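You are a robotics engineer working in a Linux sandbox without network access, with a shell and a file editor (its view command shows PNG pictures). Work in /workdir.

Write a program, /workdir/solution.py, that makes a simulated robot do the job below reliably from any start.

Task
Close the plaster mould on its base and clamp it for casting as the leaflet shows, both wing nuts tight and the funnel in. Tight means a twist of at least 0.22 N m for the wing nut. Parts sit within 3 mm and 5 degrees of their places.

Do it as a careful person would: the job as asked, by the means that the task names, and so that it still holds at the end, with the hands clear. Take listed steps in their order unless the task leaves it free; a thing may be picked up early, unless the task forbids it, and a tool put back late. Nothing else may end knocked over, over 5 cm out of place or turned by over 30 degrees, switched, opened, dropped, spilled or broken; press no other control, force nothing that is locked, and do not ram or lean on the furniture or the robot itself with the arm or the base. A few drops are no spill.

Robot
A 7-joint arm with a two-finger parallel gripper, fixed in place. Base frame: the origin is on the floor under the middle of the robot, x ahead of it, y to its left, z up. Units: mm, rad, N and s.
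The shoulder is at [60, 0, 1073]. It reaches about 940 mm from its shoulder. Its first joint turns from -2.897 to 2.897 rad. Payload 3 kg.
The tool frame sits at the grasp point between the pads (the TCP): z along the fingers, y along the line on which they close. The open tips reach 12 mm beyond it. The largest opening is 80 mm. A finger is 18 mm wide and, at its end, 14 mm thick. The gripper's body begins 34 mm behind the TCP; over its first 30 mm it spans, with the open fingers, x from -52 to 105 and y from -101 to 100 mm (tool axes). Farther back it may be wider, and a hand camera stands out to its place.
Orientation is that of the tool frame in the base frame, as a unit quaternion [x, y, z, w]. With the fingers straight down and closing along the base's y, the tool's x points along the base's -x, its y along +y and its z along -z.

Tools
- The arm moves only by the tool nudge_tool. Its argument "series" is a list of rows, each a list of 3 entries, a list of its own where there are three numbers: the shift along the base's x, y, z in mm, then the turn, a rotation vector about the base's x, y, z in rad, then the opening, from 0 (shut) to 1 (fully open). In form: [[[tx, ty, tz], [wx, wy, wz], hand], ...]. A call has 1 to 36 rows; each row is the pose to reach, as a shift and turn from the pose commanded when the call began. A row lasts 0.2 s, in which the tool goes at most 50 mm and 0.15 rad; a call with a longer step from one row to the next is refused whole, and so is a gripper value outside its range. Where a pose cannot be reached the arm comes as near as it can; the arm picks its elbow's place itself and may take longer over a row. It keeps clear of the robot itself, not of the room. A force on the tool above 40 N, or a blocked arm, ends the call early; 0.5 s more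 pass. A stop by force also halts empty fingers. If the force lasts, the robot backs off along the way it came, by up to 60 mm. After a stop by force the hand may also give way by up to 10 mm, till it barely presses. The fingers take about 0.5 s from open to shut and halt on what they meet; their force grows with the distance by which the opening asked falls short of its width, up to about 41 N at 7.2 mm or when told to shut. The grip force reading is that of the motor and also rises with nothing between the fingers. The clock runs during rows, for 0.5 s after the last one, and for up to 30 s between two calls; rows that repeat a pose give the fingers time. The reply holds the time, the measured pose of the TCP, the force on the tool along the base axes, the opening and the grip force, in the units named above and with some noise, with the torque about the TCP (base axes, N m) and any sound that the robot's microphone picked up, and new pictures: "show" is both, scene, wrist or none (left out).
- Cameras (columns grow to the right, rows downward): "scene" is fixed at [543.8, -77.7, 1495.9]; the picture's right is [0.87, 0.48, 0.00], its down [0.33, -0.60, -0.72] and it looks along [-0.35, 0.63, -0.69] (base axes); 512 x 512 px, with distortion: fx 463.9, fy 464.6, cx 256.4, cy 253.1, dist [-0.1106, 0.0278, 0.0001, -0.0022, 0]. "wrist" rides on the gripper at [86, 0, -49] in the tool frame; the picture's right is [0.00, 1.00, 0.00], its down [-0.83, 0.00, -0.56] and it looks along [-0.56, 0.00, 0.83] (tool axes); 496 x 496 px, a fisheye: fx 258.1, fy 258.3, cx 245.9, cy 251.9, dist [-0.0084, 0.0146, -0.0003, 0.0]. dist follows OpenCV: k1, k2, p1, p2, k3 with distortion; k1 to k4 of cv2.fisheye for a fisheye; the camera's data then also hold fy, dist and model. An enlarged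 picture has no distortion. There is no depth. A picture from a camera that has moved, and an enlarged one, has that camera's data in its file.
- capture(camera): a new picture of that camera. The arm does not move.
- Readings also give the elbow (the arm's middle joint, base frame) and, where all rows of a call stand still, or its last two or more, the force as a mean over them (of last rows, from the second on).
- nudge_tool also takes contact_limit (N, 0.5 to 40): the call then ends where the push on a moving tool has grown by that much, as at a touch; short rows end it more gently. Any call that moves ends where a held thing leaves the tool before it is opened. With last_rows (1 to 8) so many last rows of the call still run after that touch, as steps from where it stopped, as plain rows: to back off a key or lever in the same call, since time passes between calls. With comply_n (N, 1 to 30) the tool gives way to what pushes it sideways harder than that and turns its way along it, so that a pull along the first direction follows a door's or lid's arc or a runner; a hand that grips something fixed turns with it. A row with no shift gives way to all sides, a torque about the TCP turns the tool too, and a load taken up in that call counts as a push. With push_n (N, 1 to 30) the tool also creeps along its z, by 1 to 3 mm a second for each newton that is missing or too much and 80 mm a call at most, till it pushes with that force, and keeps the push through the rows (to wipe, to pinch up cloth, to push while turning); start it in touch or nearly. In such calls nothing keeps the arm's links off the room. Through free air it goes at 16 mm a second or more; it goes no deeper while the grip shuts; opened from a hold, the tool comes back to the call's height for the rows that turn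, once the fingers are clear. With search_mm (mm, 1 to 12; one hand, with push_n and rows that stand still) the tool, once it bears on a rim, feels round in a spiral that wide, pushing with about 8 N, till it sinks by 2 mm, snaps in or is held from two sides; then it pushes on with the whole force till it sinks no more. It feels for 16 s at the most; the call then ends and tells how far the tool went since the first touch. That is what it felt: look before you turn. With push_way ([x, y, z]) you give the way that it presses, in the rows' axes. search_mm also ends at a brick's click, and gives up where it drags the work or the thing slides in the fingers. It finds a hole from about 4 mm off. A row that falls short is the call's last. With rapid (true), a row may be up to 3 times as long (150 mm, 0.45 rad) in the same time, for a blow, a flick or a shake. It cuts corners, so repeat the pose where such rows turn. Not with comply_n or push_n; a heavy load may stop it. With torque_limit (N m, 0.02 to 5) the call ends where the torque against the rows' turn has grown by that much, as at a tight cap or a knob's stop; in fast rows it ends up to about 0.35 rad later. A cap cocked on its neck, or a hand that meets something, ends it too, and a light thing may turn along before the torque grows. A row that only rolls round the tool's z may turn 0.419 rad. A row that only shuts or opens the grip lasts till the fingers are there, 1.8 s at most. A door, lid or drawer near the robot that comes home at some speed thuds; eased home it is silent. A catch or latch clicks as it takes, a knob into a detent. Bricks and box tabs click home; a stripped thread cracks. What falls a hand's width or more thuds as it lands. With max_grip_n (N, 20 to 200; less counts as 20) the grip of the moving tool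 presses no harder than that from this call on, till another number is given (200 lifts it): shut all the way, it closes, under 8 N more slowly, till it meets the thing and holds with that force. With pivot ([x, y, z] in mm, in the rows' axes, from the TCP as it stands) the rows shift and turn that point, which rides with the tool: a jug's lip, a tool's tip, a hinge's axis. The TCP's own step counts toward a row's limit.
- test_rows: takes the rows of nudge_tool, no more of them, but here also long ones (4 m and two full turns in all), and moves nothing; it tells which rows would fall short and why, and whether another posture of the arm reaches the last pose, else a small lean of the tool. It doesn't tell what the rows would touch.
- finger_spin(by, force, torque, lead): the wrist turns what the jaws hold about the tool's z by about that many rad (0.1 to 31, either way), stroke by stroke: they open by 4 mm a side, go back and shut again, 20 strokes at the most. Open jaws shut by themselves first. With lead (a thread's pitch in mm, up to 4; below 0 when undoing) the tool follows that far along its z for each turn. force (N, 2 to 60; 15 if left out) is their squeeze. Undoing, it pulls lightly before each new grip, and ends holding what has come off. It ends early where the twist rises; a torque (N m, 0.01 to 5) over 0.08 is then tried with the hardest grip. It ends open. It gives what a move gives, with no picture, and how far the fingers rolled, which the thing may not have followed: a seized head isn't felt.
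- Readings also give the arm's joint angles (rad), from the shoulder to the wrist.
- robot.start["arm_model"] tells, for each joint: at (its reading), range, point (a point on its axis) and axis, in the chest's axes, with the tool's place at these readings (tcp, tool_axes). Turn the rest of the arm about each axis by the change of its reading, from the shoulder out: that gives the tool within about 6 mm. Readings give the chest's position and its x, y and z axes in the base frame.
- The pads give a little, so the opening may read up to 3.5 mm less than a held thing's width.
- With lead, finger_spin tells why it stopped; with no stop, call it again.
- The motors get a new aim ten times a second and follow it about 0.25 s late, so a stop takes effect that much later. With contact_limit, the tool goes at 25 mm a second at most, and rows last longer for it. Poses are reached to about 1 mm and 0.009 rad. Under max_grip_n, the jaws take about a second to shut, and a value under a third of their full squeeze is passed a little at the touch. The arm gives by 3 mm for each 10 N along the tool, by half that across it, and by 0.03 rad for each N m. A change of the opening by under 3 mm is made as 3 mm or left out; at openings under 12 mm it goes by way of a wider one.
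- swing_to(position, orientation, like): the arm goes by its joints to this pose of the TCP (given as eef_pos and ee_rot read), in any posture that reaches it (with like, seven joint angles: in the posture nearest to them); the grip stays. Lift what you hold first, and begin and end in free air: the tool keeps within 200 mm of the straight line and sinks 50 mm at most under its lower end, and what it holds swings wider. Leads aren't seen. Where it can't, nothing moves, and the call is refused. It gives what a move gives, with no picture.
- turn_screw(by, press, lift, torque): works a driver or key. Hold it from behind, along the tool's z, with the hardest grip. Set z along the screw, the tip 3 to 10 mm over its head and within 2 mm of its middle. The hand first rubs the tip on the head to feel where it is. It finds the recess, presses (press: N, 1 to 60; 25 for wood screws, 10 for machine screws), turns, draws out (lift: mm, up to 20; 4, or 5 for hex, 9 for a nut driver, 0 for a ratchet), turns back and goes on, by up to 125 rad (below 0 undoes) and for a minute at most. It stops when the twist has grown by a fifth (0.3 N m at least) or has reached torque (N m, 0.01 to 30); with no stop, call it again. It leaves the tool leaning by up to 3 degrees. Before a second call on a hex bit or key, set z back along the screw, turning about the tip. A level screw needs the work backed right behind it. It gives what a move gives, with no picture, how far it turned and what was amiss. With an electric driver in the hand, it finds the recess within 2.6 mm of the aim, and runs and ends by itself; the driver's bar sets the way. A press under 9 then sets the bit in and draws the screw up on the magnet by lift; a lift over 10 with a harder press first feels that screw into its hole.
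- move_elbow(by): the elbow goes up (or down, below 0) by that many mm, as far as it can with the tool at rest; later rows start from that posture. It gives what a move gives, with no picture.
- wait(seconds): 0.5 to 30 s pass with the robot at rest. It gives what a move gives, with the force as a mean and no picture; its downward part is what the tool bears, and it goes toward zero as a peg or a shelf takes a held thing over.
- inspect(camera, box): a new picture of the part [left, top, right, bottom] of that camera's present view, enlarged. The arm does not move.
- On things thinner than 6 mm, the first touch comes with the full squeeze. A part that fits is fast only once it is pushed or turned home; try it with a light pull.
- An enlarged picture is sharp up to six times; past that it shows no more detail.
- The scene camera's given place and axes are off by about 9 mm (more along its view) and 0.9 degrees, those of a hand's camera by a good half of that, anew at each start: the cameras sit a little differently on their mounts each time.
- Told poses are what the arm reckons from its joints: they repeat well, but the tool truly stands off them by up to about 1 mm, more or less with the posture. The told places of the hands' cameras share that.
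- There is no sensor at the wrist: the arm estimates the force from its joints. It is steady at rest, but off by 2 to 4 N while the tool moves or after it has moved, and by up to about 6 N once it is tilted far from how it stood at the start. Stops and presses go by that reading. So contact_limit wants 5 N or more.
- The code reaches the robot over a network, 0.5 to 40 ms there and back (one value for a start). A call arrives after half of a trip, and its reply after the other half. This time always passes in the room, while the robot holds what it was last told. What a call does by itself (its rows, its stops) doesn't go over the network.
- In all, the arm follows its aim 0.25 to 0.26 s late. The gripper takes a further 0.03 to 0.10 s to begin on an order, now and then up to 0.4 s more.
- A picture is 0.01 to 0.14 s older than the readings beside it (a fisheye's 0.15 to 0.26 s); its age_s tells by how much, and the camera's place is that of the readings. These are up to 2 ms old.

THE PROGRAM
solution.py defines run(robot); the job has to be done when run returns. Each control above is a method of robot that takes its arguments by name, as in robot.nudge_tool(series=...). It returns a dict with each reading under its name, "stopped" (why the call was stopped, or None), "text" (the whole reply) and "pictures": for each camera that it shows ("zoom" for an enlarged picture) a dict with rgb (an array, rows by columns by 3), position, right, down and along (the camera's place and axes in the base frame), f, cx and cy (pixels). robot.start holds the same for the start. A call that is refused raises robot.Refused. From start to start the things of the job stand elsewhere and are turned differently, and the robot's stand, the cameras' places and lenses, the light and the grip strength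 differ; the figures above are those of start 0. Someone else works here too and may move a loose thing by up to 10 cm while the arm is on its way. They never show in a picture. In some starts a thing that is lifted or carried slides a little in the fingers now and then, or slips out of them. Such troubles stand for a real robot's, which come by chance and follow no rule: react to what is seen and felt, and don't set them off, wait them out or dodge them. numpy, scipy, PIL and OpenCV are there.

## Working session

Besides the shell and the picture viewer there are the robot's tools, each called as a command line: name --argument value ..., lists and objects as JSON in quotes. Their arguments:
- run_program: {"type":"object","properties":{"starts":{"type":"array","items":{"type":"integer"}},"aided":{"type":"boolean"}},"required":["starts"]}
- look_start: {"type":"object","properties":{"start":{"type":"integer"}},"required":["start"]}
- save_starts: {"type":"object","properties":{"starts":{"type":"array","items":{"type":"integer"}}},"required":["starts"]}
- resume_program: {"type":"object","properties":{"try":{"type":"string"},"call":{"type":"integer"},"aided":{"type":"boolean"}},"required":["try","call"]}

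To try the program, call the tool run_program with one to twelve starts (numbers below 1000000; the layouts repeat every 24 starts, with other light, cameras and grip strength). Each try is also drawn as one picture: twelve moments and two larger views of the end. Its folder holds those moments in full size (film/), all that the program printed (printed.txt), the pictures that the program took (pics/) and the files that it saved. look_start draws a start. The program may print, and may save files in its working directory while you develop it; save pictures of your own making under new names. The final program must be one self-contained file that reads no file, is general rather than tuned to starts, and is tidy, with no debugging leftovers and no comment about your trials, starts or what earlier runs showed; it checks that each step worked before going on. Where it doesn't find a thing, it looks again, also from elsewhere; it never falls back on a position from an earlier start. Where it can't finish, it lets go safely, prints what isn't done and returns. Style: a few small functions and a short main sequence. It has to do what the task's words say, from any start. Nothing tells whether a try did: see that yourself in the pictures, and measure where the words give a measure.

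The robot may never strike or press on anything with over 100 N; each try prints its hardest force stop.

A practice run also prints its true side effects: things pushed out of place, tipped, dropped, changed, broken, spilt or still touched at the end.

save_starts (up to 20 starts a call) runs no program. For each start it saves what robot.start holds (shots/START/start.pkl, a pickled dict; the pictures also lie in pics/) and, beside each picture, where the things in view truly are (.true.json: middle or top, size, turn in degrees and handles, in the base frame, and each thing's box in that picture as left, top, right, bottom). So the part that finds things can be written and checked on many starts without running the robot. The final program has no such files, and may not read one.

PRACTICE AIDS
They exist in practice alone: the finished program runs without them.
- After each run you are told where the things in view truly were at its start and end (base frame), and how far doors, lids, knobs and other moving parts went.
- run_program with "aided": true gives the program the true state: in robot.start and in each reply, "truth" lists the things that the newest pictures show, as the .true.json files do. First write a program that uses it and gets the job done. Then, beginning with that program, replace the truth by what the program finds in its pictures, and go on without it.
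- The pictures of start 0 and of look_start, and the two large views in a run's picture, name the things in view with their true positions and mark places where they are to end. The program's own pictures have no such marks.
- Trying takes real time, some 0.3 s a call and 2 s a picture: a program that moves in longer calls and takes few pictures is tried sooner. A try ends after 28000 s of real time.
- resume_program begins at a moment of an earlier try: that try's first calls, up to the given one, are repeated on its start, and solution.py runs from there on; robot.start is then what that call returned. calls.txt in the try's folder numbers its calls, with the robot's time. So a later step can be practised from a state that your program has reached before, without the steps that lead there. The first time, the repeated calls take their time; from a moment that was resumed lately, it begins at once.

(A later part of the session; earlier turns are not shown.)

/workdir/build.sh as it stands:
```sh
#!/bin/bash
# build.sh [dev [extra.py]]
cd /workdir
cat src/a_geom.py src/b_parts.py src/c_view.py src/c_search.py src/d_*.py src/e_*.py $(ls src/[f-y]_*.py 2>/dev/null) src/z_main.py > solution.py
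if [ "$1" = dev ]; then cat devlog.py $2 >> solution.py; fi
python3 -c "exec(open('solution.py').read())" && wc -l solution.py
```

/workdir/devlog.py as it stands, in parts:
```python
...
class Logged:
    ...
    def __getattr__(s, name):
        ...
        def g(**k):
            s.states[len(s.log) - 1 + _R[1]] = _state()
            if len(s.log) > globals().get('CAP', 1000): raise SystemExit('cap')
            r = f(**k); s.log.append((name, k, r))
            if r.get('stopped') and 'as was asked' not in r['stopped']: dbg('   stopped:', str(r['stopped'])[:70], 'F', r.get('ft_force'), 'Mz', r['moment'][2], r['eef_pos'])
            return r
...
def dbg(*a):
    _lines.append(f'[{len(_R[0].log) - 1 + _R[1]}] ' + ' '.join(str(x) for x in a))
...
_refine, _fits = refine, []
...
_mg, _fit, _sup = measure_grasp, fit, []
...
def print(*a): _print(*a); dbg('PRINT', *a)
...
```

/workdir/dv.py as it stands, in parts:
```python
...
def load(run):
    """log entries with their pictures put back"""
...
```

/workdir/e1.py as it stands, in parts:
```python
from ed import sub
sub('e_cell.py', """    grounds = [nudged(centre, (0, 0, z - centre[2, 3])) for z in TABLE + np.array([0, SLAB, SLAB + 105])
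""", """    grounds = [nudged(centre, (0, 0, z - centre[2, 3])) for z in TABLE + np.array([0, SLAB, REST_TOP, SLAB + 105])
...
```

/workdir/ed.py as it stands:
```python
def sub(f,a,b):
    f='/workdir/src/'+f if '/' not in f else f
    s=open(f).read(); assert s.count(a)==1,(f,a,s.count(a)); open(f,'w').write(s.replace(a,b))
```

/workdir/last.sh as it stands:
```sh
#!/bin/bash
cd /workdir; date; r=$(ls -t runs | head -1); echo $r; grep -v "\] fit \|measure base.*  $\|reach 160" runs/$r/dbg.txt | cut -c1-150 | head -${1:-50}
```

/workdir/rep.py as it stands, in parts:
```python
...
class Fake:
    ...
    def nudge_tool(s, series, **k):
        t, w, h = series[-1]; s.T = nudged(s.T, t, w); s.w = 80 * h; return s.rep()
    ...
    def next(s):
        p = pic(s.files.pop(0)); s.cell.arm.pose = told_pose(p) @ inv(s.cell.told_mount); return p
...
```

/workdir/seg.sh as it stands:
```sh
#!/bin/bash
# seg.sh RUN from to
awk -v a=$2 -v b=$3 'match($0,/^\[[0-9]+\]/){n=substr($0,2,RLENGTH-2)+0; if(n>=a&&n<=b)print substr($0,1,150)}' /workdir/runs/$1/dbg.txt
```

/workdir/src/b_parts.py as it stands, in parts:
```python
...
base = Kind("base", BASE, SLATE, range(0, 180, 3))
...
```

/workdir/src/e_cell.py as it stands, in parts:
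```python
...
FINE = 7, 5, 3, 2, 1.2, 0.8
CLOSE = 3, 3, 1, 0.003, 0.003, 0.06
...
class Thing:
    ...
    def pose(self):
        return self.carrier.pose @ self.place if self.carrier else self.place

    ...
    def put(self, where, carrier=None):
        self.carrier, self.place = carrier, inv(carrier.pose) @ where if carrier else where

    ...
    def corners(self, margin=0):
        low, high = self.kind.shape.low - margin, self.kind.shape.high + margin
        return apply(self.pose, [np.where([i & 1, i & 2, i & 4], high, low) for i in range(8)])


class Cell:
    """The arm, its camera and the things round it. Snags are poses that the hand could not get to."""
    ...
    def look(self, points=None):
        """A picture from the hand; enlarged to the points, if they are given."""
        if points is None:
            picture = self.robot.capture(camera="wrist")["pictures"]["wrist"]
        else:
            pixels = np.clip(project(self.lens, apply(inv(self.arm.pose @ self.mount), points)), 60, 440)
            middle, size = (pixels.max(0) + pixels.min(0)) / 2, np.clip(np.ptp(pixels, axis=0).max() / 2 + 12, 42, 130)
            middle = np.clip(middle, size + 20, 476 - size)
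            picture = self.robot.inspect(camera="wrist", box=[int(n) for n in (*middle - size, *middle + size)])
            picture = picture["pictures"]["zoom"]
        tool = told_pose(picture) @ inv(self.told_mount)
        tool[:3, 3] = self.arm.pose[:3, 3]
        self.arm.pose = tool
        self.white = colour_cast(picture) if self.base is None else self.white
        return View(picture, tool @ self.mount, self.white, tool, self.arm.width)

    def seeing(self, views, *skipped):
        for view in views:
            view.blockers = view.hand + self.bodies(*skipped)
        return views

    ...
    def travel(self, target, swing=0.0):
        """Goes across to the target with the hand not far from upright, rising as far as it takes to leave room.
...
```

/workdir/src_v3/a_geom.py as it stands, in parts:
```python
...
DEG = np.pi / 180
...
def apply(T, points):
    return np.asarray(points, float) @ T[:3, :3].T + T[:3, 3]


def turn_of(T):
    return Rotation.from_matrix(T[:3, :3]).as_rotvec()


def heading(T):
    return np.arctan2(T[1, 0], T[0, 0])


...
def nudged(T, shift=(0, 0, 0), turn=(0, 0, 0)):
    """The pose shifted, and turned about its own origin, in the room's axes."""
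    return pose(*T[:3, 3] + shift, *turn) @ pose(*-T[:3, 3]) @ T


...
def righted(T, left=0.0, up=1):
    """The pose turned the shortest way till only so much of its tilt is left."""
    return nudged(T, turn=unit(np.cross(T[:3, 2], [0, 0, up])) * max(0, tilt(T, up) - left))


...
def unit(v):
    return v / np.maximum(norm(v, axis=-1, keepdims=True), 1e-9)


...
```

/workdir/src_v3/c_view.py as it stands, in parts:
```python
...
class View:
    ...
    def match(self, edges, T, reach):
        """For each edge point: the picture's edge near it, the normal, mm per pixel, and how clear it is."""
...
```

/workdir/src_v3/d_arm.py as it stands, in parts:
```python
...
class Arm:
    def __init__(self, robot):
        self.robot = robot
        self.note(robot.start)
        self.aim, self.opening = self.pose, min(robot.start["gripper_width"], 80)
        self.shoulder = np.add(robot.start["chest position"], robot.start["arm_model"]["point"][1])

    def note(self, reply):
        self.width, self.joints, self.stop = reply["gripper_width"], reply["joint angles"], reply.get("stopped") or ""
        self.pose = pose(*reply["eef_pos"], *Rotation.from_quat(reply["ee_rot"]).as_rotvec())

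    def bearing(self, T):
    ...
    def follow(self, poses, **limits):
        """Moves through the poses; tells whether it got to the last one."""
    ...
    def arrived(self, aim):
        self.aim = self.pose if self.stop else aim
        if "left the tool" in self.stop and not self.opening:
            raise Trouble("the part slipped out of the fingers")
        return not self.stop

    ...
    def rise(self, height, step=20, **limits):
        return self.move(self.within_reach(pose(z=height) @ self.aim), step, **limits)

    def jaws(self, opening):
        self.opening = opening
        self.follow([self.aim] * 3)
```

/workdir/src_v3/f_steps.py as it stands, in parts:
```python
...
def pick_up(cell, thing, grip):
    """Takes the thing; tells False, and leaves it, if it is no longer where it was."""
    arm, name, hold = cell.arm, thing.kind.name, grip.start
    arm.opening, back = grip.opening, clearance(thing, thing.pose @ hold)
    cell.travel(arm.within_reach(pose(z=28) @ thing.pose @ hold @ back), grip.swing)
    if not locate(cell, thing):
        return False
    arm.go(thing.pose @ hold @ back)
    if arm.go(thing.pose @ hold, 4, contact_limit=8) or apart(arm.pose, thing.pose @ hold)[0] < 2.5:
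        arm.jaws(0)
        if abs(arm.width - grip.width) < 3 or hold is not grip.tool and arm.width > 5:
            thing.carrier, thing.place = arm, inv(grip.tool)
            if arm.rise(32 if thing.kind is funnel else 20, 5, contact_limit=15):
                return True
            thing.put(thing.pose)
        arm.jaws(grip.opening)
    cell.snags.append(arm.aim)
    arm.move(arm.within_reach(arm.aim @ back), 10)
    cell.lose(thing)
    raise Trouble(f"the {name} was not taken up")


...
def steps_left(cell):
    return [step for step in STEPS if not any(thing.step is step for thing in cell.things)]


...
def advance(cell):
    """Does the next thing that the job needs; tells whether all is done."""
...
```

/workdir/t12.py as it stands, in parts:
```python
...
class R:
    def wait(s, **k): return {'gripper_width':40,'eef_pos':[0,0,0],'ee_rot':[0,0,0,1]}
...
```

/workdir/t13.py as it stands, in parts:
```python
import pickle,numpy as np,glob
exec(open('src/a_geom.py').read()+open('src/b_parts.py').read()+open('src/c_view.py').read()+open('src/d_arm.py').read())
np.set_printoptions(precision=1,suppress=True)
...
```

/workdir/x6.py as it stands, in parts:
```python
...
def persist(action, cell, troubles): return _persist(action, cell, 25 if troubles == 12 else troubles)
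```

View /workdir/v/a.png

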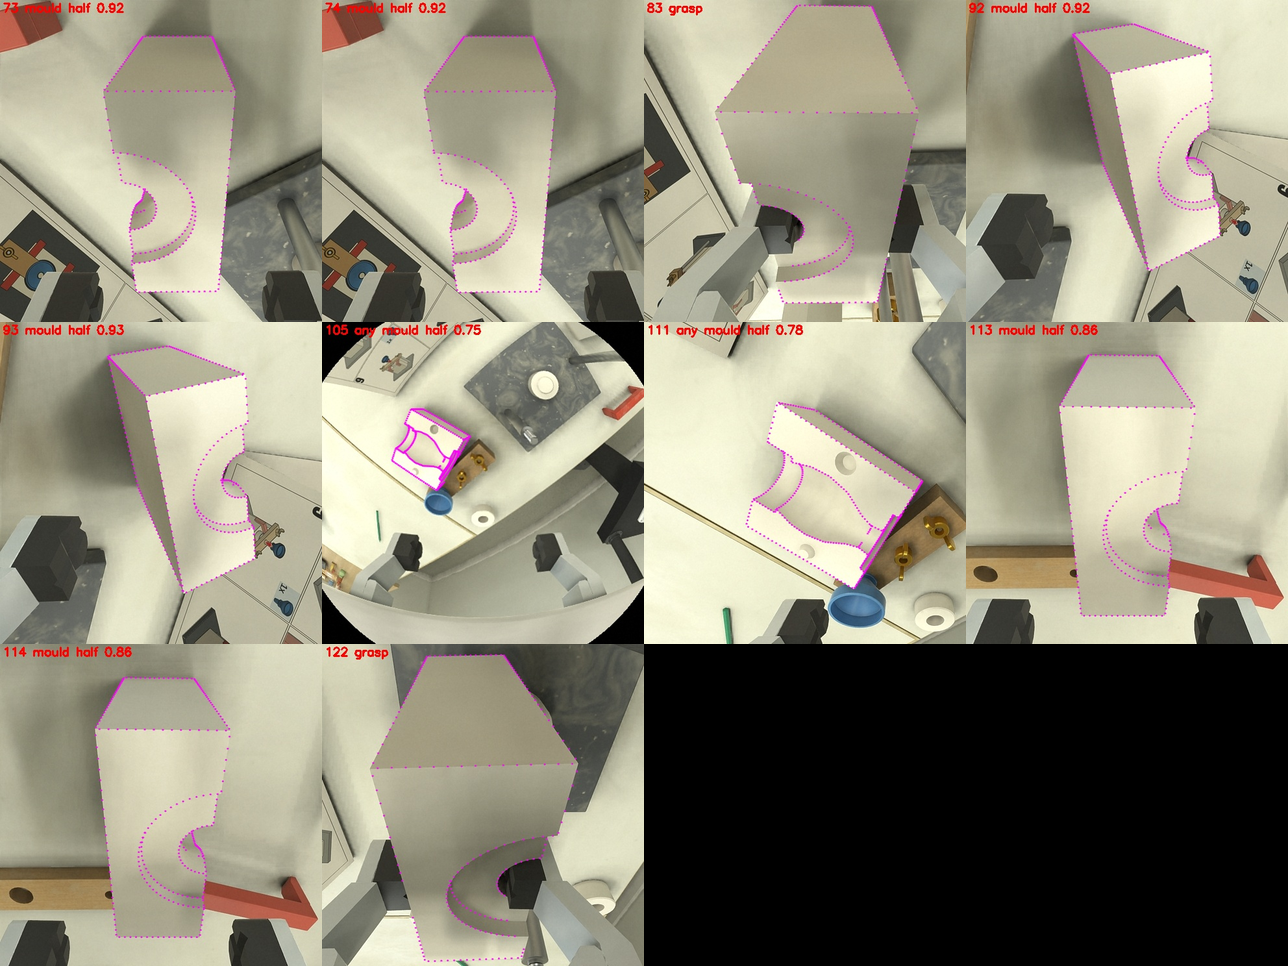

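```bash
cd /workdir && cat > t3.py <<'E'
exec(open('off.py').read())
L = pickle.load(open('runs/060_start493/log.pkl', 'rb')); S = pickle.load(open('runs/060_start493/states.pkl', 'rb'))
np.set_printoptions(precision=2)
for i in range(88, 100):
    n, k, r = L[i]
    if 'eef_pos' not in r or n in ('inspect', 'capture'): continue
    T = pose(*r['eef_pos'], *Rotation.from_quat(r['ee_rot']).as_rotvec())
    print(i, n, {a: b for a, b in k.items() if a != 'series'}, len(k.get('series', [])), np.array(k['series'][-1][0]) if 'series' in k else '', 'pos', T[:3, 3], 'aim', np.array(S[i]['aim'])[:3, 3], 'z', T[:3, 2], 'w', r['gripper_width'], 'F', r['ft_force'], 'M', r['moment'], 'q', r['joint angles'], r.get('stopped'))
    if i in (95, 96, 97): print('     ', r['text'][:500].replace('\n', ' | '))
print(L[0][2]['arm_model']['range'])
E
python3 t3.py; grep -h "PICK mould half.*lean [1-9]" runs/0[456]*/dbg.txt | cut -c1-140
```

```text
88 nudge_tool {} 3 [ 0.  0. 26.] pos [478.7 533.3 900.3] aim [478.9 534.4 900.2] z [ 0.  0. -1.] w 47.3 F [0.5, 1.5, -1.0] M [-0.15, -0.03, -0.05] q [0.871, 0.583, 0.038, 1.688, -0.028, 0.869, -1.401] None
89 nudge_tool {} 29 [-254.34  305.99   47.28] pos [224.5 839.8 948.1] aim [224.56 840.39 947.48] z [-0.02  0.48 -0.88] w 78.2 F [0.2, -1.5, -0.4] M [0.04, -0.05, 0.02] q [1.504, 0.951, -0.222, 1.1, 0.459, 0.653, 1.525] None
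90 move_elbow {'by': 200} 0  pos [224.1 839.8 947.4] aim [224.56 840.39 947.48] z [-0.02  0.48 -0.88] w 78.2 F [-0.2, -0.3, 0.5] M [-0.12, -0.03, 0.02] q [1.504, 0.953, -0.222, 1.098, 0.457, 0.654, 1.525] None
91 nudge_tool {} 3 [  0.   0. -45.] pos [223.9 839.8 902.1] aim [224.56 840.39 902.48] z [-0.02  0.48 -0.88] w 78.2 F [2.2, -0.6, -0.3] M [-0.07, 0.21, 0.07] q [1.517, 1.025, -0.236, 1.089, 0.517, 0.599, 1.485] None
94 nudge_tool {} 4 [  0.65   3.82 -27.7 ] pos [224.9 843.7 874.8] aim [225.21 844.21 874.78] z [-0.02  0.48 -0.88] w 78.2 F [-0.5, -0.2, 0.9] M [-0.24, -0.09, -0.09] q [1.503, 1.091, -0.222, 1.037, 0.517, 0.583, 1.485] None
95 nudge_tool {'contact_limit': 8} 12 [ -1.17  19.06 -35.8 ] pos [223.8 862.  838.6] aim [224.04 863.27 838.99] z [-0.02  0.47 -0.88] w 78.2 F [0.7, -1.7, -0.1] M [-0.1, 0.03, 0.04] q [1.475, 1.285, -0.223, 0.771, 0.487, 0.644, 1.546] None
      time: 195.7 | eef_pos: [223.8, 862.0, 838.6] | ee_rot: [0.196, 0.949, 0.237, -0.06] | ft_force: [0.7, -1.7, -0.1] | moment: [-0.1, 0.03, 0.04] | gripper_width: 78.2 | gripper_force: 0.0 | joint angles: [1.475, 1.285, -0.223, 0.771, 0.487, 0.644, 1.546] | elbow: [108.9, 323.1, 1085.1] | joints allow a turn about the tool's z of: [0.524, -5.585] | chest position: [-0.1, 0.1, 1073.1] | chest axes: [[1.0, 0.0, 0.0], [0.0, 1.0, 0.0], [0.0, 0.0, 1.0]]
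96 nudge_tool {} 3 [0. 0. 0.] pos [222.9 863.7 847.1] aim [222.9 863.7 847.1] z [-0.02  0.48 -0.88] w 44.6 F [-1.0, -2.2, 8.2] M [-0.25, 0.06, -0.13] q [1.478, 1.276, -0.229, 0.768, 0.482, 0.651, 1.553] None
      time: 197.6 | eef_pos: [222.9, 863.7, 847.1] | ee_rot: [0.195, 0.949, 0.24, -0.058] | ft_force: [-1.0, -2.2, 8.2] | mean force: [-0.32, -1.97, 6.74] | moment: [-0.25, 0.06, -0.13] | gripper_width: 44.6 | gripper_force: 42.2 | joint angles: [1.478, 1.276, -0.229, 0.768, 0.482, 0.651, 1.553] | elbow: [109.0, 323.2, 1088.0] | joints allow a turn about the tool's z of: [0.524, -5.585] | chest position: [-0.2, -0.2, 1073.1] | chest axes: [[1.0, 0.0, 0.0001], [0.0, 1.0, 0.0003], [-0.0001, -0.0003, 1.0]]
97 nudge_tool {'contact_limit': 15} 6 [ 0.  0. 20.] pos [223.1 862.3 858.8] aim [223.1 862.3 858.8] z [-0.02  0.48 -0.88] w 43.4 F [0.4, -2.4, -4.9] M [0.08, 0.16, -0.12] q [1.482, 1.234, -0.225, 0.813, 0.483, 0.651, 1.545] None
      time: 199.3 | eef_pos: [223.1, 862.3, 858.8] | ee_rot: [0.197, 0.949, 0.238, -0.061] | ft_force: [0.4, -2.4, -4.9] | moment: [0.08, 0.16, -0.12] | gripper_width: 43.4 | gripper_force: 42.6 | joint angles: [1.482, 1.234, -0.225, 0.813, 0.483, 0.651, 1.545] | elbow: [107.0, 321.9, 1101.1] | joints allow a turn about the tool's z of: [0.524, -5.585] | chest position: [-0.1, 0.2, 1073.1] | chest axes: [[1.0, 0.0, 0.0], [0.0, 1.0, -0.0001], [0.0, 0.0001, 1.0]]
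98 nudge_tool {} 3 [0. 0. 0.] pos [223.  862.3 858.9] aim [223.1 862.3 858.8] z [-0.02  0.47 -0.88] w 77.5 F [-0.4, -0.5, 0.6] M [-0.13, -0.07, -0.12] q [1.482, 1.241, -0.23, 0.799, 0.478, 0.667, 1.555] None
99 nudge_tool {} 6 [  0.89 -19.16  35.39] pos [224.1 843.2 894.6] aim [223.99 843.14 894.19] z [-0.02  0.47 -0.88] w 77.5 F [0.9, 0.3, 0.1] M [-0.22, 0.04, -0.14] q [1.506, 1.054, -0.223, 1.052, 0.496, 0.604, 1.501] None
[[-2.86234, 2.86234], [-1.72788, 1.72788], [-2.86234, 2.86234], [0.10472, 3.03687], [-2.86234, 2.86234], [-0.57596, 3.12414], [-3.64774, 2.07694]]
[61] PICK mould half cost 9.0 lean 9 w 42 [ 23.2 128.3  69.1] yaw -1.7 tilt 9.0 room 18 spare 9 twist 82 swing 0
[66] PICK mould half cost 13.5 lean 18 w 42 [-224.8   84.4   70.3] yaw 3.7 tilt 21.5 room 16 spare 1 twist 65 swing 0
[43] PICK mould half cost 9.0 lean 9 w 42 [-278.2   75.5   69.3] yaw 51.6 tilt 9.0 room 30 spare 12 twist 100 swing 0
[42] PICK mould half cost 15.2 lean 26 w 42 [-244.4   87.7   68.5] yaw 29.5 tilt 26.0 room 19 spare 1 twist 92 swing 0
[61] PICK mould half cost 12.5 lean 18 w 42 [-30.8 133.9  68.7] yaw -167.5 tilt 18.0 room 25 spare 22 twist -87 swing 0
[42] PICK mould half cost 16.2 lean 26 w 42 [-231.3   86.7   70.7] yaw -156.0 tilt 28.4 room 15 spare 3 twist -103 swing 0
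[62] PICK mould half cost 16.5 lean 18 w 42 [-200.6   88.1   72. ] yaw 56.9 tilt 39.6 room 15 spare 5 twist 125 swing 0
[42] PICK mould half cost 16.7 lean 26 w 42 [-198.9  103.8   70.2] yaw 35.0 tilt 28.4 room 13 spare 10 twist 103 swing 0
[63] PICK mould half cost 9.0 lean 9 w 42 [-35.8 135.4  69.2] yaw -169.8 tilt 9.0 room 19 spare 10 twist -91 swing 0
[90] PICK mould half cost 12.5 lean 18 w 42 [-30.1 133.1  69. ] yaw 12.7 tilt 18.0 room 26 spare 24 twist 93 swing 0
[117] PICK mould half cost 4.4 lean 31 w 42 [124.9  49.4  65.8] yaw -172.3 tilt 1.3 room 10 spare 63 twist -81 swing -0
[96] PICK mould half cost 9.0 lean 9 w 42 [ 23.  128.7  69.3] yaw -2.0 tilt 9.0 room 19 spare 8 twist 82 swing 0
[88] PICK mould half cost 16.2 lean 26 w 42 [-230.1   85.4   70.9] yaw -155.7 tilt 28.4 room 14 spare 5 twist -103 swing 0
```

```bash
cd /workdir && cat > e2.py <<'E'
from ed import sub
sub('d_arm.py', '''    def jaws(self, opening):
        self.opening = opening
        self.follow([self.aim] * 3)
''', '''    def jaws(self, opening):
        """Opens or shuts the fingers; the hand may give way to a part that they turn, but its aim stays."""
        self.opening = opening
        self.note(self.robot.nudge_tool(series=[[[0, 0, 0], [0, 0, 0], float(opening) / 80]] * 3))
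        self.arrived(self.aim)
''')
sub('f_steps.py', "if arm.rise(32 if thing.kind is funnel else 20, 5, contact_limit=15):", "if arm.rise(32 if thing.kind is funnel else 20, 5, contact_limit=22):")
E
PYTHONPATH=. python3 e2.py && ./rs.sh 060_start493 88 7 200; python3 - <<'E'
import pickle, glob
for f in sorted(glob.glob('/workdir/runs/0[456]*/log.pkl')):
    L = pickle.load(open(f, 'rb'))
    for i, (n, k, r) in enumerate(L):
        if n == 'nudge_tool' and k.get('contact_limit') == 15 and i > 1 and 'ft_force' in L[i-1][2]:
            d = L[i-1][2]['ft_force'][2] - r['ft_force'][2]
            if d > 8 or (r.get('stopped') and 'left' not in r['stopped']): print(f[14:-8], i, round(d, 1), str(r.get('stopped'))[:60])
E
```

```text
1730 solution.py
040_start261 75 8.8 None
041_start240 67 8.6 None
046_start241 10 8.2 None
056_start253 51 11.2 None
056_start258 49 11.4 None
056_start258 71 8.5 None
056_start259 51 9.2 None
059_start485 132 8.9 None
060_start493 97 13.1 None
```

resume_program --try "060_start493" --call 88 --aided true

```text
start 493: the program ran to its end; ended at 265 s after 60 calls; force stops 0; side effects: none; picture: runs/061_start493/film.png
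truly, at the start (base frame, mm): plaster foot plug middle [119.0, 636.0, 761.0], turned 97.0 degrees; plaster mould half middle [246.0, 857.0, 802.0], turned 159.0 degrees; plaster mould half middle [479.0, 536.0, 802.0], turned 103.0 degrees; mould yoke middle [333.0, 441.0, 773.0], turned 45.0 degrees; mould yoke middle [606.0, 512.0, 773.0], turned -64.0 degrees; plaster collar middle [26.0, 731.0, 763.0], turned 37.0 degrees; clamp bar middle [474.0, 370.0, 758.0], turned 43.0 degrees; slip funnel middle [112.0, 824.0, 788.0], turned 136.0 degrees; wing nut middle [157.0, 781.0, 791.0], turned 46.0 degrees; wing nut middle [191.0, 747.0, 791.0], turned 46.0 degrees
truly, at the end (base frame, mm): plaster mould half middle [339.0, 649.0, 820.0], turned -45.0 degrees; plaster mould half middle [313.0, 622.0, 820.0], turned 135.0 degrees; mould yoke middle [333.0, 441.0, 773.0], turned 45.0 degrees; mould yoke middle [606.0, 512.0, 773.0], turned -64.0 degrees; plaster collar middle [26.0, 731.0, 763.0], turned 37.0 degrees; clamp bar middle [474.0, 370.0, 758.0], turned 43.0 degrees; slip funnel middle [112.0, 824.0, 788.0], turned 136.0 degrees; wing nut middle [157.0, 781.0, 791.0], turned 46.0 degrees; wing nut middle [191.0, 747.0, 791.0], turned 46.0 degrees; casting base middle [325.0, 636.0, 835.0], turned -45.0 degrees; funnel rest middle [148.0, 789.0, 768.0], turned -44.0 degrees; leaflet middle [524.0, 815.0, 883.0], turned -46.0 degrees
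truly, parts that move: spares box back clip turns from 0 (shut) to 120 (open) degrees: 0 at the start, 0 to 0 on the way, 0 at the end
```

```bash
cd /workdir && ./last.sh 30; echo; ./seg.sh 060_start493 111 212 | grep -v " fit " ; cat runs/061_start493/printed.txt
```

```text
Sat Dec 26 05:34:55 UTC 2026
061_start493
[89] PICK mould half cost 16.2 lean 26 w 42 [-230.1   85.4   70.9] yaw -155.7 tilt 28.4 room 14 spare 5 twist -103 swing 0
[98] PUT mould half [-171.4 -139.1  -18.1] yaw 24.3 tilt 0.0 tool [-159.1 -110.5   70.5] yaw 24.3 tilt 12.0 room 30
[103] grasp mould half [ 0.9 -0.1  7.5] [ 2.   5.  -0.4] 0.87 w 42.2 
[108] PICK mould half cost 0.0 lean 0 w 34 [-177.1 -113.3   80.9] yaw 24.3 tilt 0.0 room 30 spare 116 twist 74 swing 0
[118] grasp mould half [0.2 0.7 7.7] [ 1.5 -0.2 -0.2] 0.96 w 32.4 
[121] lower True [-0.5  1.  -0.2] [-1.5, -2.3, 5.7]
[122] grasp mould half [-0.1  0.1 -0. ] [ 0. -0. -0.] 0.97 w 32.4 
[128] measure mould half  0.92 by [-0.  -0.3 -0.3] [0.3 0.1 0.1] [ 0.4 -0.9 -0.3] yaw 0.0 tilt 0.0 
[128] PICK mould half cost 0.0 lean 0 w 34 [179.6  35.6  80.4] yaw -2.2 tilt 0.1 room 30 spare 122 twist 81 swing 0
[138] grasp mould half [-0.1 -0.5  0. ] [-0.6  0.1  0.5] 0.90 w 33.1 
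[141] lower True [ 0.3  0.2 -0.1] [1.1, -1.6, 4.7]
[142] grasp mould half [-0.  -0.  -0.1] [-0.1 -0.1  0.1] 0.95 w 33.1 
[148] measure mould half  0.85 by [-0.3  0.5 -0.1] [0.  0.1 0.2] [ 1.2 -0.3 -0.2] yaw 179.8 tilt 0.1 
[148] PRINT 7 left
[148] cpu 12

[111] ANYHOW mould half 3 reach 53 score 0.78 next 0.47 [-231.5  110.9   25.7] yaw -165.5 tilt 76.3 49s | true off [-0.1 -0.4 -3.1] tilt 76
[111] PICK mould half cost 0.0 lean 0 w 34 [179.9  35.   81.1] yaw 177.8 tilt 0.0 room 18 spare 122 twist -99 swing 0
[122] grasp mould half [-0.4  0.4  0.2] [ 0.9  0.2 -0.9] 0.90 w 33.1 
[122] measure base  0.87 by [ 0.5 -0.7 -0.2] [ 0.  -0.1  0. ]  
[126] DROP mould half row 0 of 4 [ 0.2  0.8 -2.8] yaw -0.2 tilt 0.2 w 33.4
[126] PRINT Trouble: the part slipped out of the fingers.
[128] PUT mould half [179.9 -61.  -18.3] yaw -0.2 tilt 0.1 tool [180.6 -35.6  80.9] yaw -1.1 tilt 1.0 room 30
[133] grasp mould half [0.6 0.3 3.8] [ 0.6 -0.4  0.4] 0.91 w 32.6 
[138] PICK mould half cost 1.3 lean 0 w 26 [-255.5   50.9   40.3] yaw -77.4 tilt 25.5 room 8 spare 8 twist -23 swing 0
[147] PUT mould half [210.7  66.9  -1.9] yaw 101.5 tilt 11.9 tool [190.2 101.8  51.1] yaw -167.8 tilt 39.2 room 3
[152] grasp mould half [3.1 0.6 0.8] [ 0.1 -0.6  7.2] 0.93 w 28.6 
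[163] ANYHOW mould half 3 reach 160 score 0.78 next 0.58 [207.4  69.2 -19.4] yaw 104.9 tilt 0.1 62s | true off [-1.6  0.6 -0.7] tilt 0
[169] ANYHOW mould half 3 reach 53 score 0.86 next 0.57 [207.5  68.8 -18.5] yaw 104.8 tilt 0.1 40s | true off [-1.7  0.3  0.2] tilt 0
[169] PICK mould half cost 0.0 lean 0 w 34 [183.4  62.5  80.9] yaw 104.8 tilt 0.1 room 7 spare 95 twist 189 swing 0
[179] grasp mould half [0.2 0.7 6.5] [ 1.3 -0.  -0.2] 0.97 w 32.4 
[179] measure base  0.87 by [ 0.1 -0.1  0.4] [ 0.  0. -0.]  
[182] lower True [-0.3  0.4 -0.1] [0.6, -0.5, 6.2]
[183] grasp mould half [-0.1  0.1 -0. ] [ 0. -0. -0.] 0.98 w 32.4 
[189] measure base  0.86 by [-0.2  0.4  0.2] [-0.  0.  0.]  
[189] measure mould half  0.92 by [ 0.3 -0.3 -0.4] [ 0.1 -0.1  0. ] [-0.5 -1.4 -0.3] yaw 0.4 tilt 0.0 
[189] PICK mould half cost 0.0 lean 0 w 34 [181.  -35.7  80.3] yaw 179.8 tilt 0.1 room 14 spare 192 twist -98 swing 0
[200] grasp mould half [ 0.2 -0.7  6.5] [-1.3 -0.1  0.1] 0.94 w 32.4 
[200] measure base  0.91 by [-0.7 -0.9 -0.3] [ 0.  -0.   0.6]  
[203] lower True [-0.1  0.4  0.2] [-0.6, -4.6, 3.8]
[204] grasp mould half [-0.1 -0.   0. ] [-0.1  0.1  0. ] 0.95 w 32.4 
[210] measure base  0.88 by [0.7 1.  0.4] [-0.   0.  -0.6]  
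[210] measure mould half  0.91 by [ 0.7  0.9 -0.6] [-0.2  0.   0.6] [-1.7 -2.2 -0.2] yaw -178.8 tilt 0.0 
[210] PICK yoke cost 0.0 lean 0 w 16 [275.7  78.5  28.8] yaw -109.2 tilt 0.1 room 30 spare 79 twist -18 swing 0
```

```bash
cd /workdir && cat > t4.py <<'E'
exec(open('off.py').read())
import glob, re
rows = []
for d in sorted(glob.glob('runs/04[01]_*') + glob.glob('runs/05[69]_*') + glob.glob('runs/060_*')):
    L = pickle.load(open(d + '/log.pkl', 'rb')); lines = open(d + '/dbg.txt').read().split('\n')
    for a, b in zip(lines, lines[1:]):
        m = re.match(r'\[(\d+)\] measure base +([\d.]+) by \[(.*?)\] \[(.*?)\]', b)
        if m and ' grasp ' in a and a.split(']')[0] == b.split(']')[0]:
            i = int(m[1]); by, rot = np.fromstring(m[3], sep=' '), np.fromstring(m[4], sep=' ')
            n, k, r = L[i - 2]
            if n != 'nudge_tool': continue
            s = k['series']; P = [pose(*x[0], *x[1]) for x in s]
            last = turn_of(P[-2] @ inv(P[-3])) / DEG if len(P) > 2 else np.zeros(3); mv = (P[-2] - P[-3])[:3, 3] if len(P) > 2 else np.zeros(3)
            p1, p2 = L[i-1][2]['pictures']['wrist'], L[i][2]['pictures']['zoom']
            rows.append((abs(rot[2]), norm(by[:2]), last[2], rot[2], norm(mv[:2]), mv[2], p1['age_s'], d[5:], i, a.split()[2]))
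R = np.array([r[:7] for r in rows]); print(len(R))
for name, sel in (('turning at end', abs(R[:, 2]) > 3), ('shifting at end', (abs(R[:, 2]) <= 3) & (R[:, 4] > 10)), ('coming down', (abs(R[:, 2]) <= 3) & (R[:, 4] <= 10))):
    print(name, sel.sum(), 'rot rms %.2f max %.2f shift rms %.2f max %.2f' % (np.sqrt((R[sel, 0] ** 2).mean()), R[sel, 0].max(), np.sqrt((R[sel, 1] ** 2).mean()), R[sel, 1].max()) if sel.any() else '')
for r in sorted(rows, key=lambda r: -r[0])[:14]: print(np.round(r[:7], 2).tolist(), r[7:])
E
python3 t4.py
```

```text
345
turning at end 0 
shifting at end 0 
coming down 345 rot rms 0.29 max 2.40 shift rms 0.73 max 2.67
[2.4, 2.06, -0.0, -2.4, 0.0, -15.6, 0.22] ('041_start247', 425, 'funnel')
[1.9, 1.34, -0.0, -1.9, 0.0, -15.17, 0.19] ('060_start493', 648, 'funnel')
[0.9, 0.63, 0.0, 0.9, 0.0, -22.66, 0.2] ('056_start258', 113, 'yoke')
[0.8, 1.2, 0.0, 0.8, 0.0, 17.09, 0.16] ('040_start252', 195, 'bar')
[0.8, 0.45, -0.0, -0.8, 0.0, -15.38, 0.15] ('056_start253', 447, 'funnel')
[0.7, 0.92, 0.0, 0.7, 0.0, -17.0, 0.24] ('040_start242', 319, 'wing')
[0.7, 2.67, 0.0, 0.7, 0.0, -17.89, 0.19] ('040_start252', 222, 'wing')
[0.7, 1.0, 0.0, 0.7, 0.0, -27.76, 0.23] ('059_start481', 99, 'mould')
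[0.7, 0.28, 0.0, 0.7, 0.0, -22.88, 0.2] ('060_start487', 255, 'yoke')
[0.6, 0.76, 0.0, 0.6, 0.0, -17.5, 0.18] ('040_start243', 239, 'wing')
[0.6, 0.58, 0.0, -0.6, 0.0, -19.34, 0.24] ('040_start251', 154, 'collar')
[0.6, 0.5, 0.0, -0.6, 0.0, 0.03, 0.18] ('040_start252', 201, 'bar')
[0.6, 0.7, 0.0, 0.6, 0.0, 2.54, 0.18] ('040_start261', 378, 'bar')
[0.6, 0.58, 0.0, -0.6, 0.0, -22.63, 0.17] ('041_start240', 133, 'yoke')
```

```bash
cd /workdir && cat > t5.py <<'E'
exec(open('off.py').read())
import glob
for d in sorted(glob.glob('runs/059_*') + glob.glob('runs/060_*')):
    L = pickle.load(open(d + '/log.pkl', 'rb'))
    T = [r['truth'] for n, k, r in L if r.get('truth') and any(t['name'] == 'casting base' for t in r['truth'])]
    out = {}
    for tr in T[-40:]:
        b = next(t for t in tr if t['name'] == 'casting base'); key = 'turn' if 'turn' in b else [k for k in b if 'turn' in k or 'yaw' in k][0]
        B = pose(*b['centre'], rz=b[key] * DEG)
        for t in tr:
            p = apply(inv(B), t['centre'])
            if abs(p[0]) < 100 and abs(p[1]) < 60 and t is not b:
                nm = t['name'].split()[-1]
                nominal = {'half': (0, 18.5 * np.sign(p[1])), 'yoke': (41 * np.sign(p[0]), 0), 'nut': (78 * np.sign(p[0]), 0)}.get(nm, (0, 0))
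                out[nm, nominal] = norm(p[:2] - nominal)
    print(d[5:], ' '.join(f'{k[0]} {v:.1f}' for k, v in sorted(out.items())))
print(T[-1][0])
E
python3 t5.py
```

```text
059_start481 bar 1.0 collar 0.0 funnel 1.0 half 1.4 half 0.1 nut 0.2 nut 0.9 plug 1.0 yoke 1.0 yoke 0.0
059_start483 bar 1.0 collar 1.4 funnel 1.0 half 0.6 half 0.6 nut 0.4 nut 0.4 plug 0.0 yoke 0.3 yoke 1.7
059_start485 bar 1.0 collar 1.4 funnel 0.0 half 0.9 half 0.9 nut 1.2 nut 0.9 plug 0.0 yoke 0.0 yoke 0.0
059_start492 bar 1.4 collar 1.0 funnel 0.0 half 0.3 half 0.7 nut 0.2 nut 0.8 plug 0.0 yoke 0.7 yoke 2.5
060_start487 bar 1.0 collar 1.0 funnel 1.0 half 1.1 half 1.3 nut 1.4 nut 0.2 plug 0.0 yoke 2.2 yoke 1.4
060_start489 bar 0.0 collar 0.0 funnel 0.0 half 0.9 half 0.1 nut 0.9 nut 0.2 plug 1.0 yoke 1.0 yoke 0.0
060_start491 bar 1.0 collar 0.0 funnel 1.0 half 1.1 half 0.9 nut 0.2 nut 0.9 plug 1.0 yoke 1.0 yoke 1.0
060_start493 bar 0.0 collar 1.0 funnel 1.0 half 2.5 half 2.1 nut 0.2 nut 0.2 plug 1.0 yoke 2.2 yoke 0.0
{'name': 'plaster foot plug', 'centre': [324.0, 635.0, 779.0], 'size': [48.0, 48.0, 21.0], 'yaw': 125.0, 'tilt': 0, 'foot_top_z': [768.0, 789.0]}
```

```bash
cd /workdir && cat > x7.py <<'E'
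CAP = 400
_hover = hover
def hover(cell, thing, step, place):
    tool = cell.base.pose @ step.hover @ place @ inv(thing.place)
    cell.travel(nudged(tool, step.stand_off * unit(tool[:3, 0] * [1, 1, 0])))
    target = apply(cell.base.pose @ place @ inv(thing.pose), thing.corners())
    sets = []
    for w in (0, .5, 1, 2):
        if w: cell.arm.note(cell.robot.wait(seconds=w))
        sets.append(([cell.look(), cell.look(np.vstack([thing.corners(), target]))], cell.arm.pose.copy()))
    _mg(cell, sets[-1][0], thing)
    res = [_refine(cell.seeing(v, cell.base), base, righted(cell.base.pose), CLOSE, FINE)[0] for v, _ in sets]
    for T, (v, P) in zip(res[:-1], sets):
        D = inv(res[-1] @ place) @ T @ place; E = inv(sets[-1][1]) @ P
        dbg('SETTLE', step.name, 'place off', np.round(D[:3, 3], 2).tolist(), round(heading(D) / DEG, 2), '| arm off', np.round(E[:3, 3], 2).tolist(), np.round(turn_of(E) / DEG, 2).tolist())
    cell.base.put(res[-1])
def trial(robot):
    persist(take_stock, c := Cell(robot), 3)
    persist(lambda cell: advance(cell) or len(steps_left(cell)) <= 3, c, 10)
E
./build.sh dev x7.py
```

```text
1740 solution.py
```

run_program --starts '[492,493]' --aided true

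```text
start 492: the program ran to its end; ended at 412 s after 287 calls; force stops 0; side effects: none; picture: runs/062_start492/film.png
truly, at the start (base frame, mm): plaster foot plug middle [456.0, 412.0, 761.0], turned -40.0 degrees; plaster mould half middle [314.0, 833.0, 802.0], turned -75.0 degrees; plaster mould half middle [694.0, 499.0, 802.0], turned -9.0 degrees; mould yoke middle [580.0, 545.0, 773.0], turned 117.0 degrees; mould yoke middle [541.0, 299.0, 773.0], turned 11.0 degrees; plaster collar middle [191.0, 712.0, 763.0], turned 139.0 degrees; clamp bar middle [336.0, 495.0, 758.0], turned -33.0 degrees; slip funnel middle [227.0, 789.0, 788.0], turned 138.0 degrees; wing nut middle [273.0, 748.0, 791.0], turned 48.0 degrees; wing nut middle [309.0, 715.0, 791.0], turned 48.0 degrees; casting base middle [431.0, 601.0, 835.0], turned -45.0 degrees; funnel rest middle [264.0, 756.0, 768.0], turned -42.0 degrees
truly, at the end (base frame, mm): plaster foot plug middle [432.0, 601.0, 779.0], turned -11.0 degrees; plaster mould half middle [445.0, 615.0, 820.0], turned -45.0 degrees; plaster mould half middle [418.0, 588.0, 820.0], turned 135.0 degrees; mould yoke middle [403.0, 630.0, 864.0], turned 135.0 degrees; mould yoke middle [460.0, 574.0, 864.0], turned 136.0 degrees; plaster collar middle [431.0, 602.0, 881.0], turned -100.0 degrees; clamp bar middle [432.0, 601.0, 902.0], turned -45.0 degrees; slip funnel middle [227.0, 789.0, 788.0], turned 138.0 degrees; wing nut middle [273.0, 747.0, 791.0], turned 48.0 degrees; wing nut middle [233.0, 657.0, 761.0], turned 137.0 degrees; casting base middle [431.0, 601.0, 835.0], turned -45.0 degrees; funnel rest middle [264.0, 756.0, 768.0], turned -42.0 degrees; leaflet middle [654.0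, 811.0, 883.0], turned -52.0 degrees
truly, parts that move: spares box back clip turns from 0 (shut) to 120 (open) degrees: 0 at the start, 0 to 0 on the way, 0 at the end

start 493: the program ran to its end; ended at 370 s after 266 calls; force stops 0; side effects: none; picture: runs/062_start493/film.png
truly, at the start (base frame, mm): plaster foot plug middle [119.0, 636.0, 761.0], turned 97.0 degrees; plaster mould half middle [246.0, 857.0, 802.0], turned 159.0 degrees; plaster mould half middle [479.0, 536.0, 802.0], turned 103.0 degrees; mould yoke middle [333.0, 441.0, 773.0], turned 45.0 degrees; mould yoke middle [606.0, 512.0, 773.0], turned -64.0 degrees; plaster collar middle [26.0, 731.0, 763.0], turned 37.0 degrees; clamp bar middle [474.0, 370.0, 758.0], turned 43.0 degrees; slip funnel middle [112.0, 824.0, 788.0], turned 136.0 degrees; wing nut middle [157.0, 781.0, 791.0], turned 46.0 degrees; wing nut middle [191.0, 747.0, 791.0], turned 46.0 degrees
truly, at the end (base frame, mm): plaster mould half middle [339.0, 650.0, 820.0], turned -45.0 degrees; plaster mould half middle [312.0, 624.0, 820.0], turned 135.0 degrees; mould yoke middle [297.0, 666.0, 864.0], turned -44.0 degrees; mould yoke middle [355.0, 608.0, 864.0], turned 135.0 degrees; plaster collar middle [326.0, 637.0, 881.0], turned 6.0 degrees; clamp bar middle [325.0, 638.0, 902.0], turned 135.0 degrees; slip funnel middle [112.0, 824.0, 788.0], turned 136.0 degrees; wing nut middle [157.0, 781.0, 791.0], turned 46.0 degrees; wing nut middle [191.0, 747.0, 791.0], turned 46.0 degrees; casting base middle [325.0, 636.0, 835.0], turned -45.0 degrees; leaflet middle [524.0, 815.0, 883.0], turned -46.0 degrees; funnel rest middle [148.0, 789.0, 768.0], turned -44.0 degrees
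truly, parts that move: spares box back clip turns from 0 (shut) to 120 (open) degrees: 0 at the start, 0 to 0 on the way, 0 at the end
```

```bash
cd /workdir && grep -h "SETTLE" runs/062_*/dbg.txt | cut -d' ' -f3- | cut -c1-130; grep -h "lower\|measure yoke" runs/062_*/dbg.txt | cut -c1-130
```

```text
foot plug place off [-0.06, -0.28, -0.26] -0.03 | arm off [-0.0, 0.0, -0.1] [0.0, 0.0, -0.01]
foot plug place off [0.0, 0.01, -0.03] 0.01 | arm off [0.0, -0.0, 0.1] [-0.0, -0.0, -0.0]
foot plug place off [0.0, 0.0, 0.01] 0.0 | arm off [0.0, 0.0, 0.0] [0.0, -0.0, -0.0]
rear half place off [0.08, -0.07, -1.04] -0.0 | arm off [0.07, -0.07, 0.1] [-0.01, 0.01, -0.0]
rear half place off [-0.03, -0.01, 0.02] 0.0 | arm off [-0.0, -0.0, -0.1] [0.0, -0.0, 0.0]
rear half place off [-0.03, 0.0, -0.01] 0.01 | arm off [-0.0, -0.0, 0.0] [-0.0, -0.0, 0.0]
front half place off [0.29, 0.2, 0.04] 0.03 | arm off [0.0, -0.14, -0.1] [0.02, -0.01, 0.01]
front half place off [-0.01, -0.01, 0.0] -0.0 | arm off [0.0, 0.0, 0.0] [-0.0, 0.0, -0.0]
front half place off [-0.06, -0.02, 0.05] 0.02 | arm off [0.07, -0.07, -0.0] [-0.0, -0.0, 0.0]
first yoke place off [-0.11, 0.25, -0.3] -0.02 | arm off [0.07, -0.07, 0.1] [0.0, 0.01, -0.02]
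first yoke place off [-0.02, 0.02, -0.03] -0.01 | arm off [0.0, 0.0, 0.0] [0.0, 0.0, -0.0]
first yoke place off [-0.02, 0.03, -0.04] -0.01 | arm off [0.0, 0.0, 0.0] [0.0, 0.0, -0.0]
second yoke place off [0.07, 0.19, -0.23] 0.03 | arm off [0.0, 0.0, 0.0] [-0.0, -0.01, 0.0]
second yoke place off [0.01, -0.01, -0.02] 0.0 | arm off [0.0, 0.0, 0.0] [0.0, 0.0, -0.0]
second yoke place off [-0.0, -0.0, 0.02] -0.01 | arm off [0.0, 0.0, 0.0] [-0.0, -0.0, 0.0]
collar place off [-0.73, -0.56, -0.03] -0.54 | arm off [-0.08, 0.14, 0.19] [-0.05, 0.01, 0.06]
collar place off [0.01, -0.02, 0.02] -0.01 | arm off [0.0, 0.0, 0.0] [-0.0, 0.0, -0.0]
collar place off [-0.01, 0.0, -0.01] -0.0 | arm off [0.0, 0.0, 0.0] [-0.0, -0.0, -0.0]
clamp bar place off [-0.12, 0.1, 0.04] 0.02 | arm off [-0.0, 0.0, 0.0] [-0.01, 0.01, -0.0]
clamp bar place off [-0.05, -0.07, 0.05] 0.01 | arm off [-0.06, 0.07, -0.03] [0.0, -0.0, 0.0]
clamp bar place off [-0.07, -0.06, -0.01] 0.0 | arm off [-0.06, 0.07, -0.03] [-0.0, -0.0, 0.0]
foot plug place off [0.14, 0.12, -0.06] -0.01 | arm off [0.12, -0.07, 0.2] [0.0, -0.01, 0.0]
foot plug place off [-0.03, 0.08, 0.05] -0.0 | arm off [0.03, -0.1, -0.1] [0.0, -0.0, 0.0]
foot plug place off [-0.05, 0.08, 0.01] -0.0 | arm off [0.03, -0.1, -0.0] [-0.0, -0.0, 0.0]
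rear half place off [0.14, -0.25, -0.46] -0.01 | arm off [0.07, -0.07, 0.3] [0.01, -0.0, 0.0]
rear half place off [0.02, -0.02, 0.05] 0.0 | arm off [0.0, 0.0, -0.1] [0.0, -0.0, 0.0]
rear half place off [0.02, -0.01, -0.01] 0.0 | arm off [0.0, 0.0, -0.0] [0.0, 0.0, -0.0]
front half place off [0.01, 0.23, -0.26] -0.04 | arm off [0.0, 0.0, -0.2] [0.02, -0.01, 0.01]
front half place off [0.0, -0.03, -0.08] -0.0 | arm off [-0.0, -0.0, 0.1] [-0.01, 0.0, -0.0]
front half place off [0.06, 0.01, -0.02] -0.03 | arm off [-0.07, 0.07, 0.0] [-0.0, -0.0, 0.0]
first yoke place off [0.01, 0.03, -0.03] 0.0 | arm off [0.0, 0.0, 0.0] [0.0, 0.0, -0.0]
first yoke place off [-0.02, 0.01, 0.02] 0.0 | arm off [0.0, 0.0, 0.0] [-0.0, -0.0, 0.0]
first yoke place off [-0.01, 0.03, -0.02] 0.01 | arm off [0.0, 0.0, 0.0] [-0.0, -0.0, 0.0]
second yoke place off [-0.31, 0.09, -0.2] -0.56 | arm off [-0.07, -0.07, -0.1] [-0.01, 0.0, 0.05]
second yoke place off [-0.02, 0.0, 0.02] 0.0 | arm off [-0.0, 0.0, 0.0] [-0.0, 0.0, 0.0]
second yoke place off [-0.01, 0.0, -0.0] 0.0 | arm off [-0.0, 0.0, 0.0] [0.0, 0.0, -0.0]
collar place off [0.14, -0.1, -0.06] -0.03 | arm off [-0.0, -0.0, 0.1] [0.0, -0.0, 0.0]
collar place off [0.0, -0.0, -0.02] -0.02 | arm off [0.0, 0.0, 0.0] [0.0, -0.0, 0.0]
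collar place off [0.01, -0.0, 0.01] -0.01 | arm off [0.0, 0.0, 0.0] [0.0, 0.0, -0.0]
clamp bar place off [-0.03, -0.06, -0.01] -0.03 | arm off [-0.14, 0.0, 0.0] [-0.0, -0.01, -0.01]
clamp bar place off [0.04, -0.05, 0.05] -0.02 | arm off [-0.0, 0.0, -0.1] [-0.0, 0.0, 0.0]
clamp bar place off [0.02, -0.0, -0.03] 0.0 | arm off [-0.0, 0.0, -0.0] [0.0, 0.0, 0.0]
[44] lower True [ 0.3  0.5 -0.6] [-3.9, -2.5, 8.4]
[111] lower True [ 0.1  0.1 -0.5] [-2.8, 2.0, 4.2]
[140] lower True [-0.2  0.5 -0.5] [-2.6, -1.0, 3.9]
[170] lower True [ 0.2  1.1 -0.9] [-0.4, -1.3, 7.9]
[177] measure yoke  0.91 by [-0.2 -0.6  0.4] [-0.4  0.  -0.1] [40.   1.3 71.9] yaw -179.3 tilt 0.2 
[200] lower True [ 0.3  0.1 -1.2] [-0.6, 0.6, 6.2]
[207] measure yoke  0.88 by [-0.2  0.1  0.4] [0.4 0.2 0. ] [-40.5   0.4  71.8] yaw -179.7 tilt 0.3 
[231] lower True [-0.   0.9 -0.5] [-4.0, -2.2, 9.6]
[280] lower True [ 0.3  0.  -0.4] [-1.1, 0.7, 0.4]
[44] lower True [ 0.5  0.5 -0.4] [0.0, 0.0, 1.1]
[109] lower True [ 0.3  0.1 -0.5] [-0.8, 0.2, -2.7]
[138] lower True [ 0.1  0.5 -0.7] [-0.8, -2.1, 4.4]
[169] lower True [ 0.8  0.7 -0.2] [-1.4, -0.6, 7.5]
[176] measure yoke  0.88 by [ 0.4  0.1 -0.5] [ 0.8 -0.5 -0.2] [41.1  0.5 71.5] yaw -0.1 tilt 0.0 
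[199] lower True [ 0.1  1.2 -1. ] [0.9, -2.0, 8.7]
[206] measure yoke  0.96 by [0.3 0.4 0.3] [0.4 0.1 0.6] [-41.7   1.3  71.6] yaw 0.7 tilt 0.5 
[229] lower True [ 0.2  0.5 -0.2] [-0.8, -2.6, 10.6]
[259] lower True [-0.2  0.8 -0.2] [0.2, -0.3, 1.4]
```

```bash
cd /workdir && cat > e3.py <<'E'
from ed import sub
sub('d_arm.py', '''        self.pose = pose(*reply["eef_pos"], *Rotation.from_quat(reply["ee_rot"]).as_rotvec())
''', '''        self.pose, self.settled = pose(*reply["eef_pos"], *Rotation.from_quat(reply["ee_rot"]).as_rotvec()), False

    def settle(self):
        """Lets the hand come to rest after a move, since a picture is a little older than the readings beside it."""
        if not self.settled:
            self.note(self.robot.wait(seconds=0.5))
            self.settled = True
''')
sub('e_cell.py', '''        """A picture from the hand; enlarged to the points, if they are given."""
''', '''        """A picture from the hand; enlarged to the points, if they are given."""
        self.arm.settle()
''')
E
PYTHONPATH=. python3 e3.py && cp -r src src_v4 && ./build.sh && awk 'length > 120' solution.py | wc -l && grep -c -i -E "devlog|dbg|truth|pickle|imwrite" solution.py; md5sum solution.py
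```

```text
1597 solution.py
0
0
42aa5ff5cf8cb8271e0bd88bdb319ace  solution.py
```

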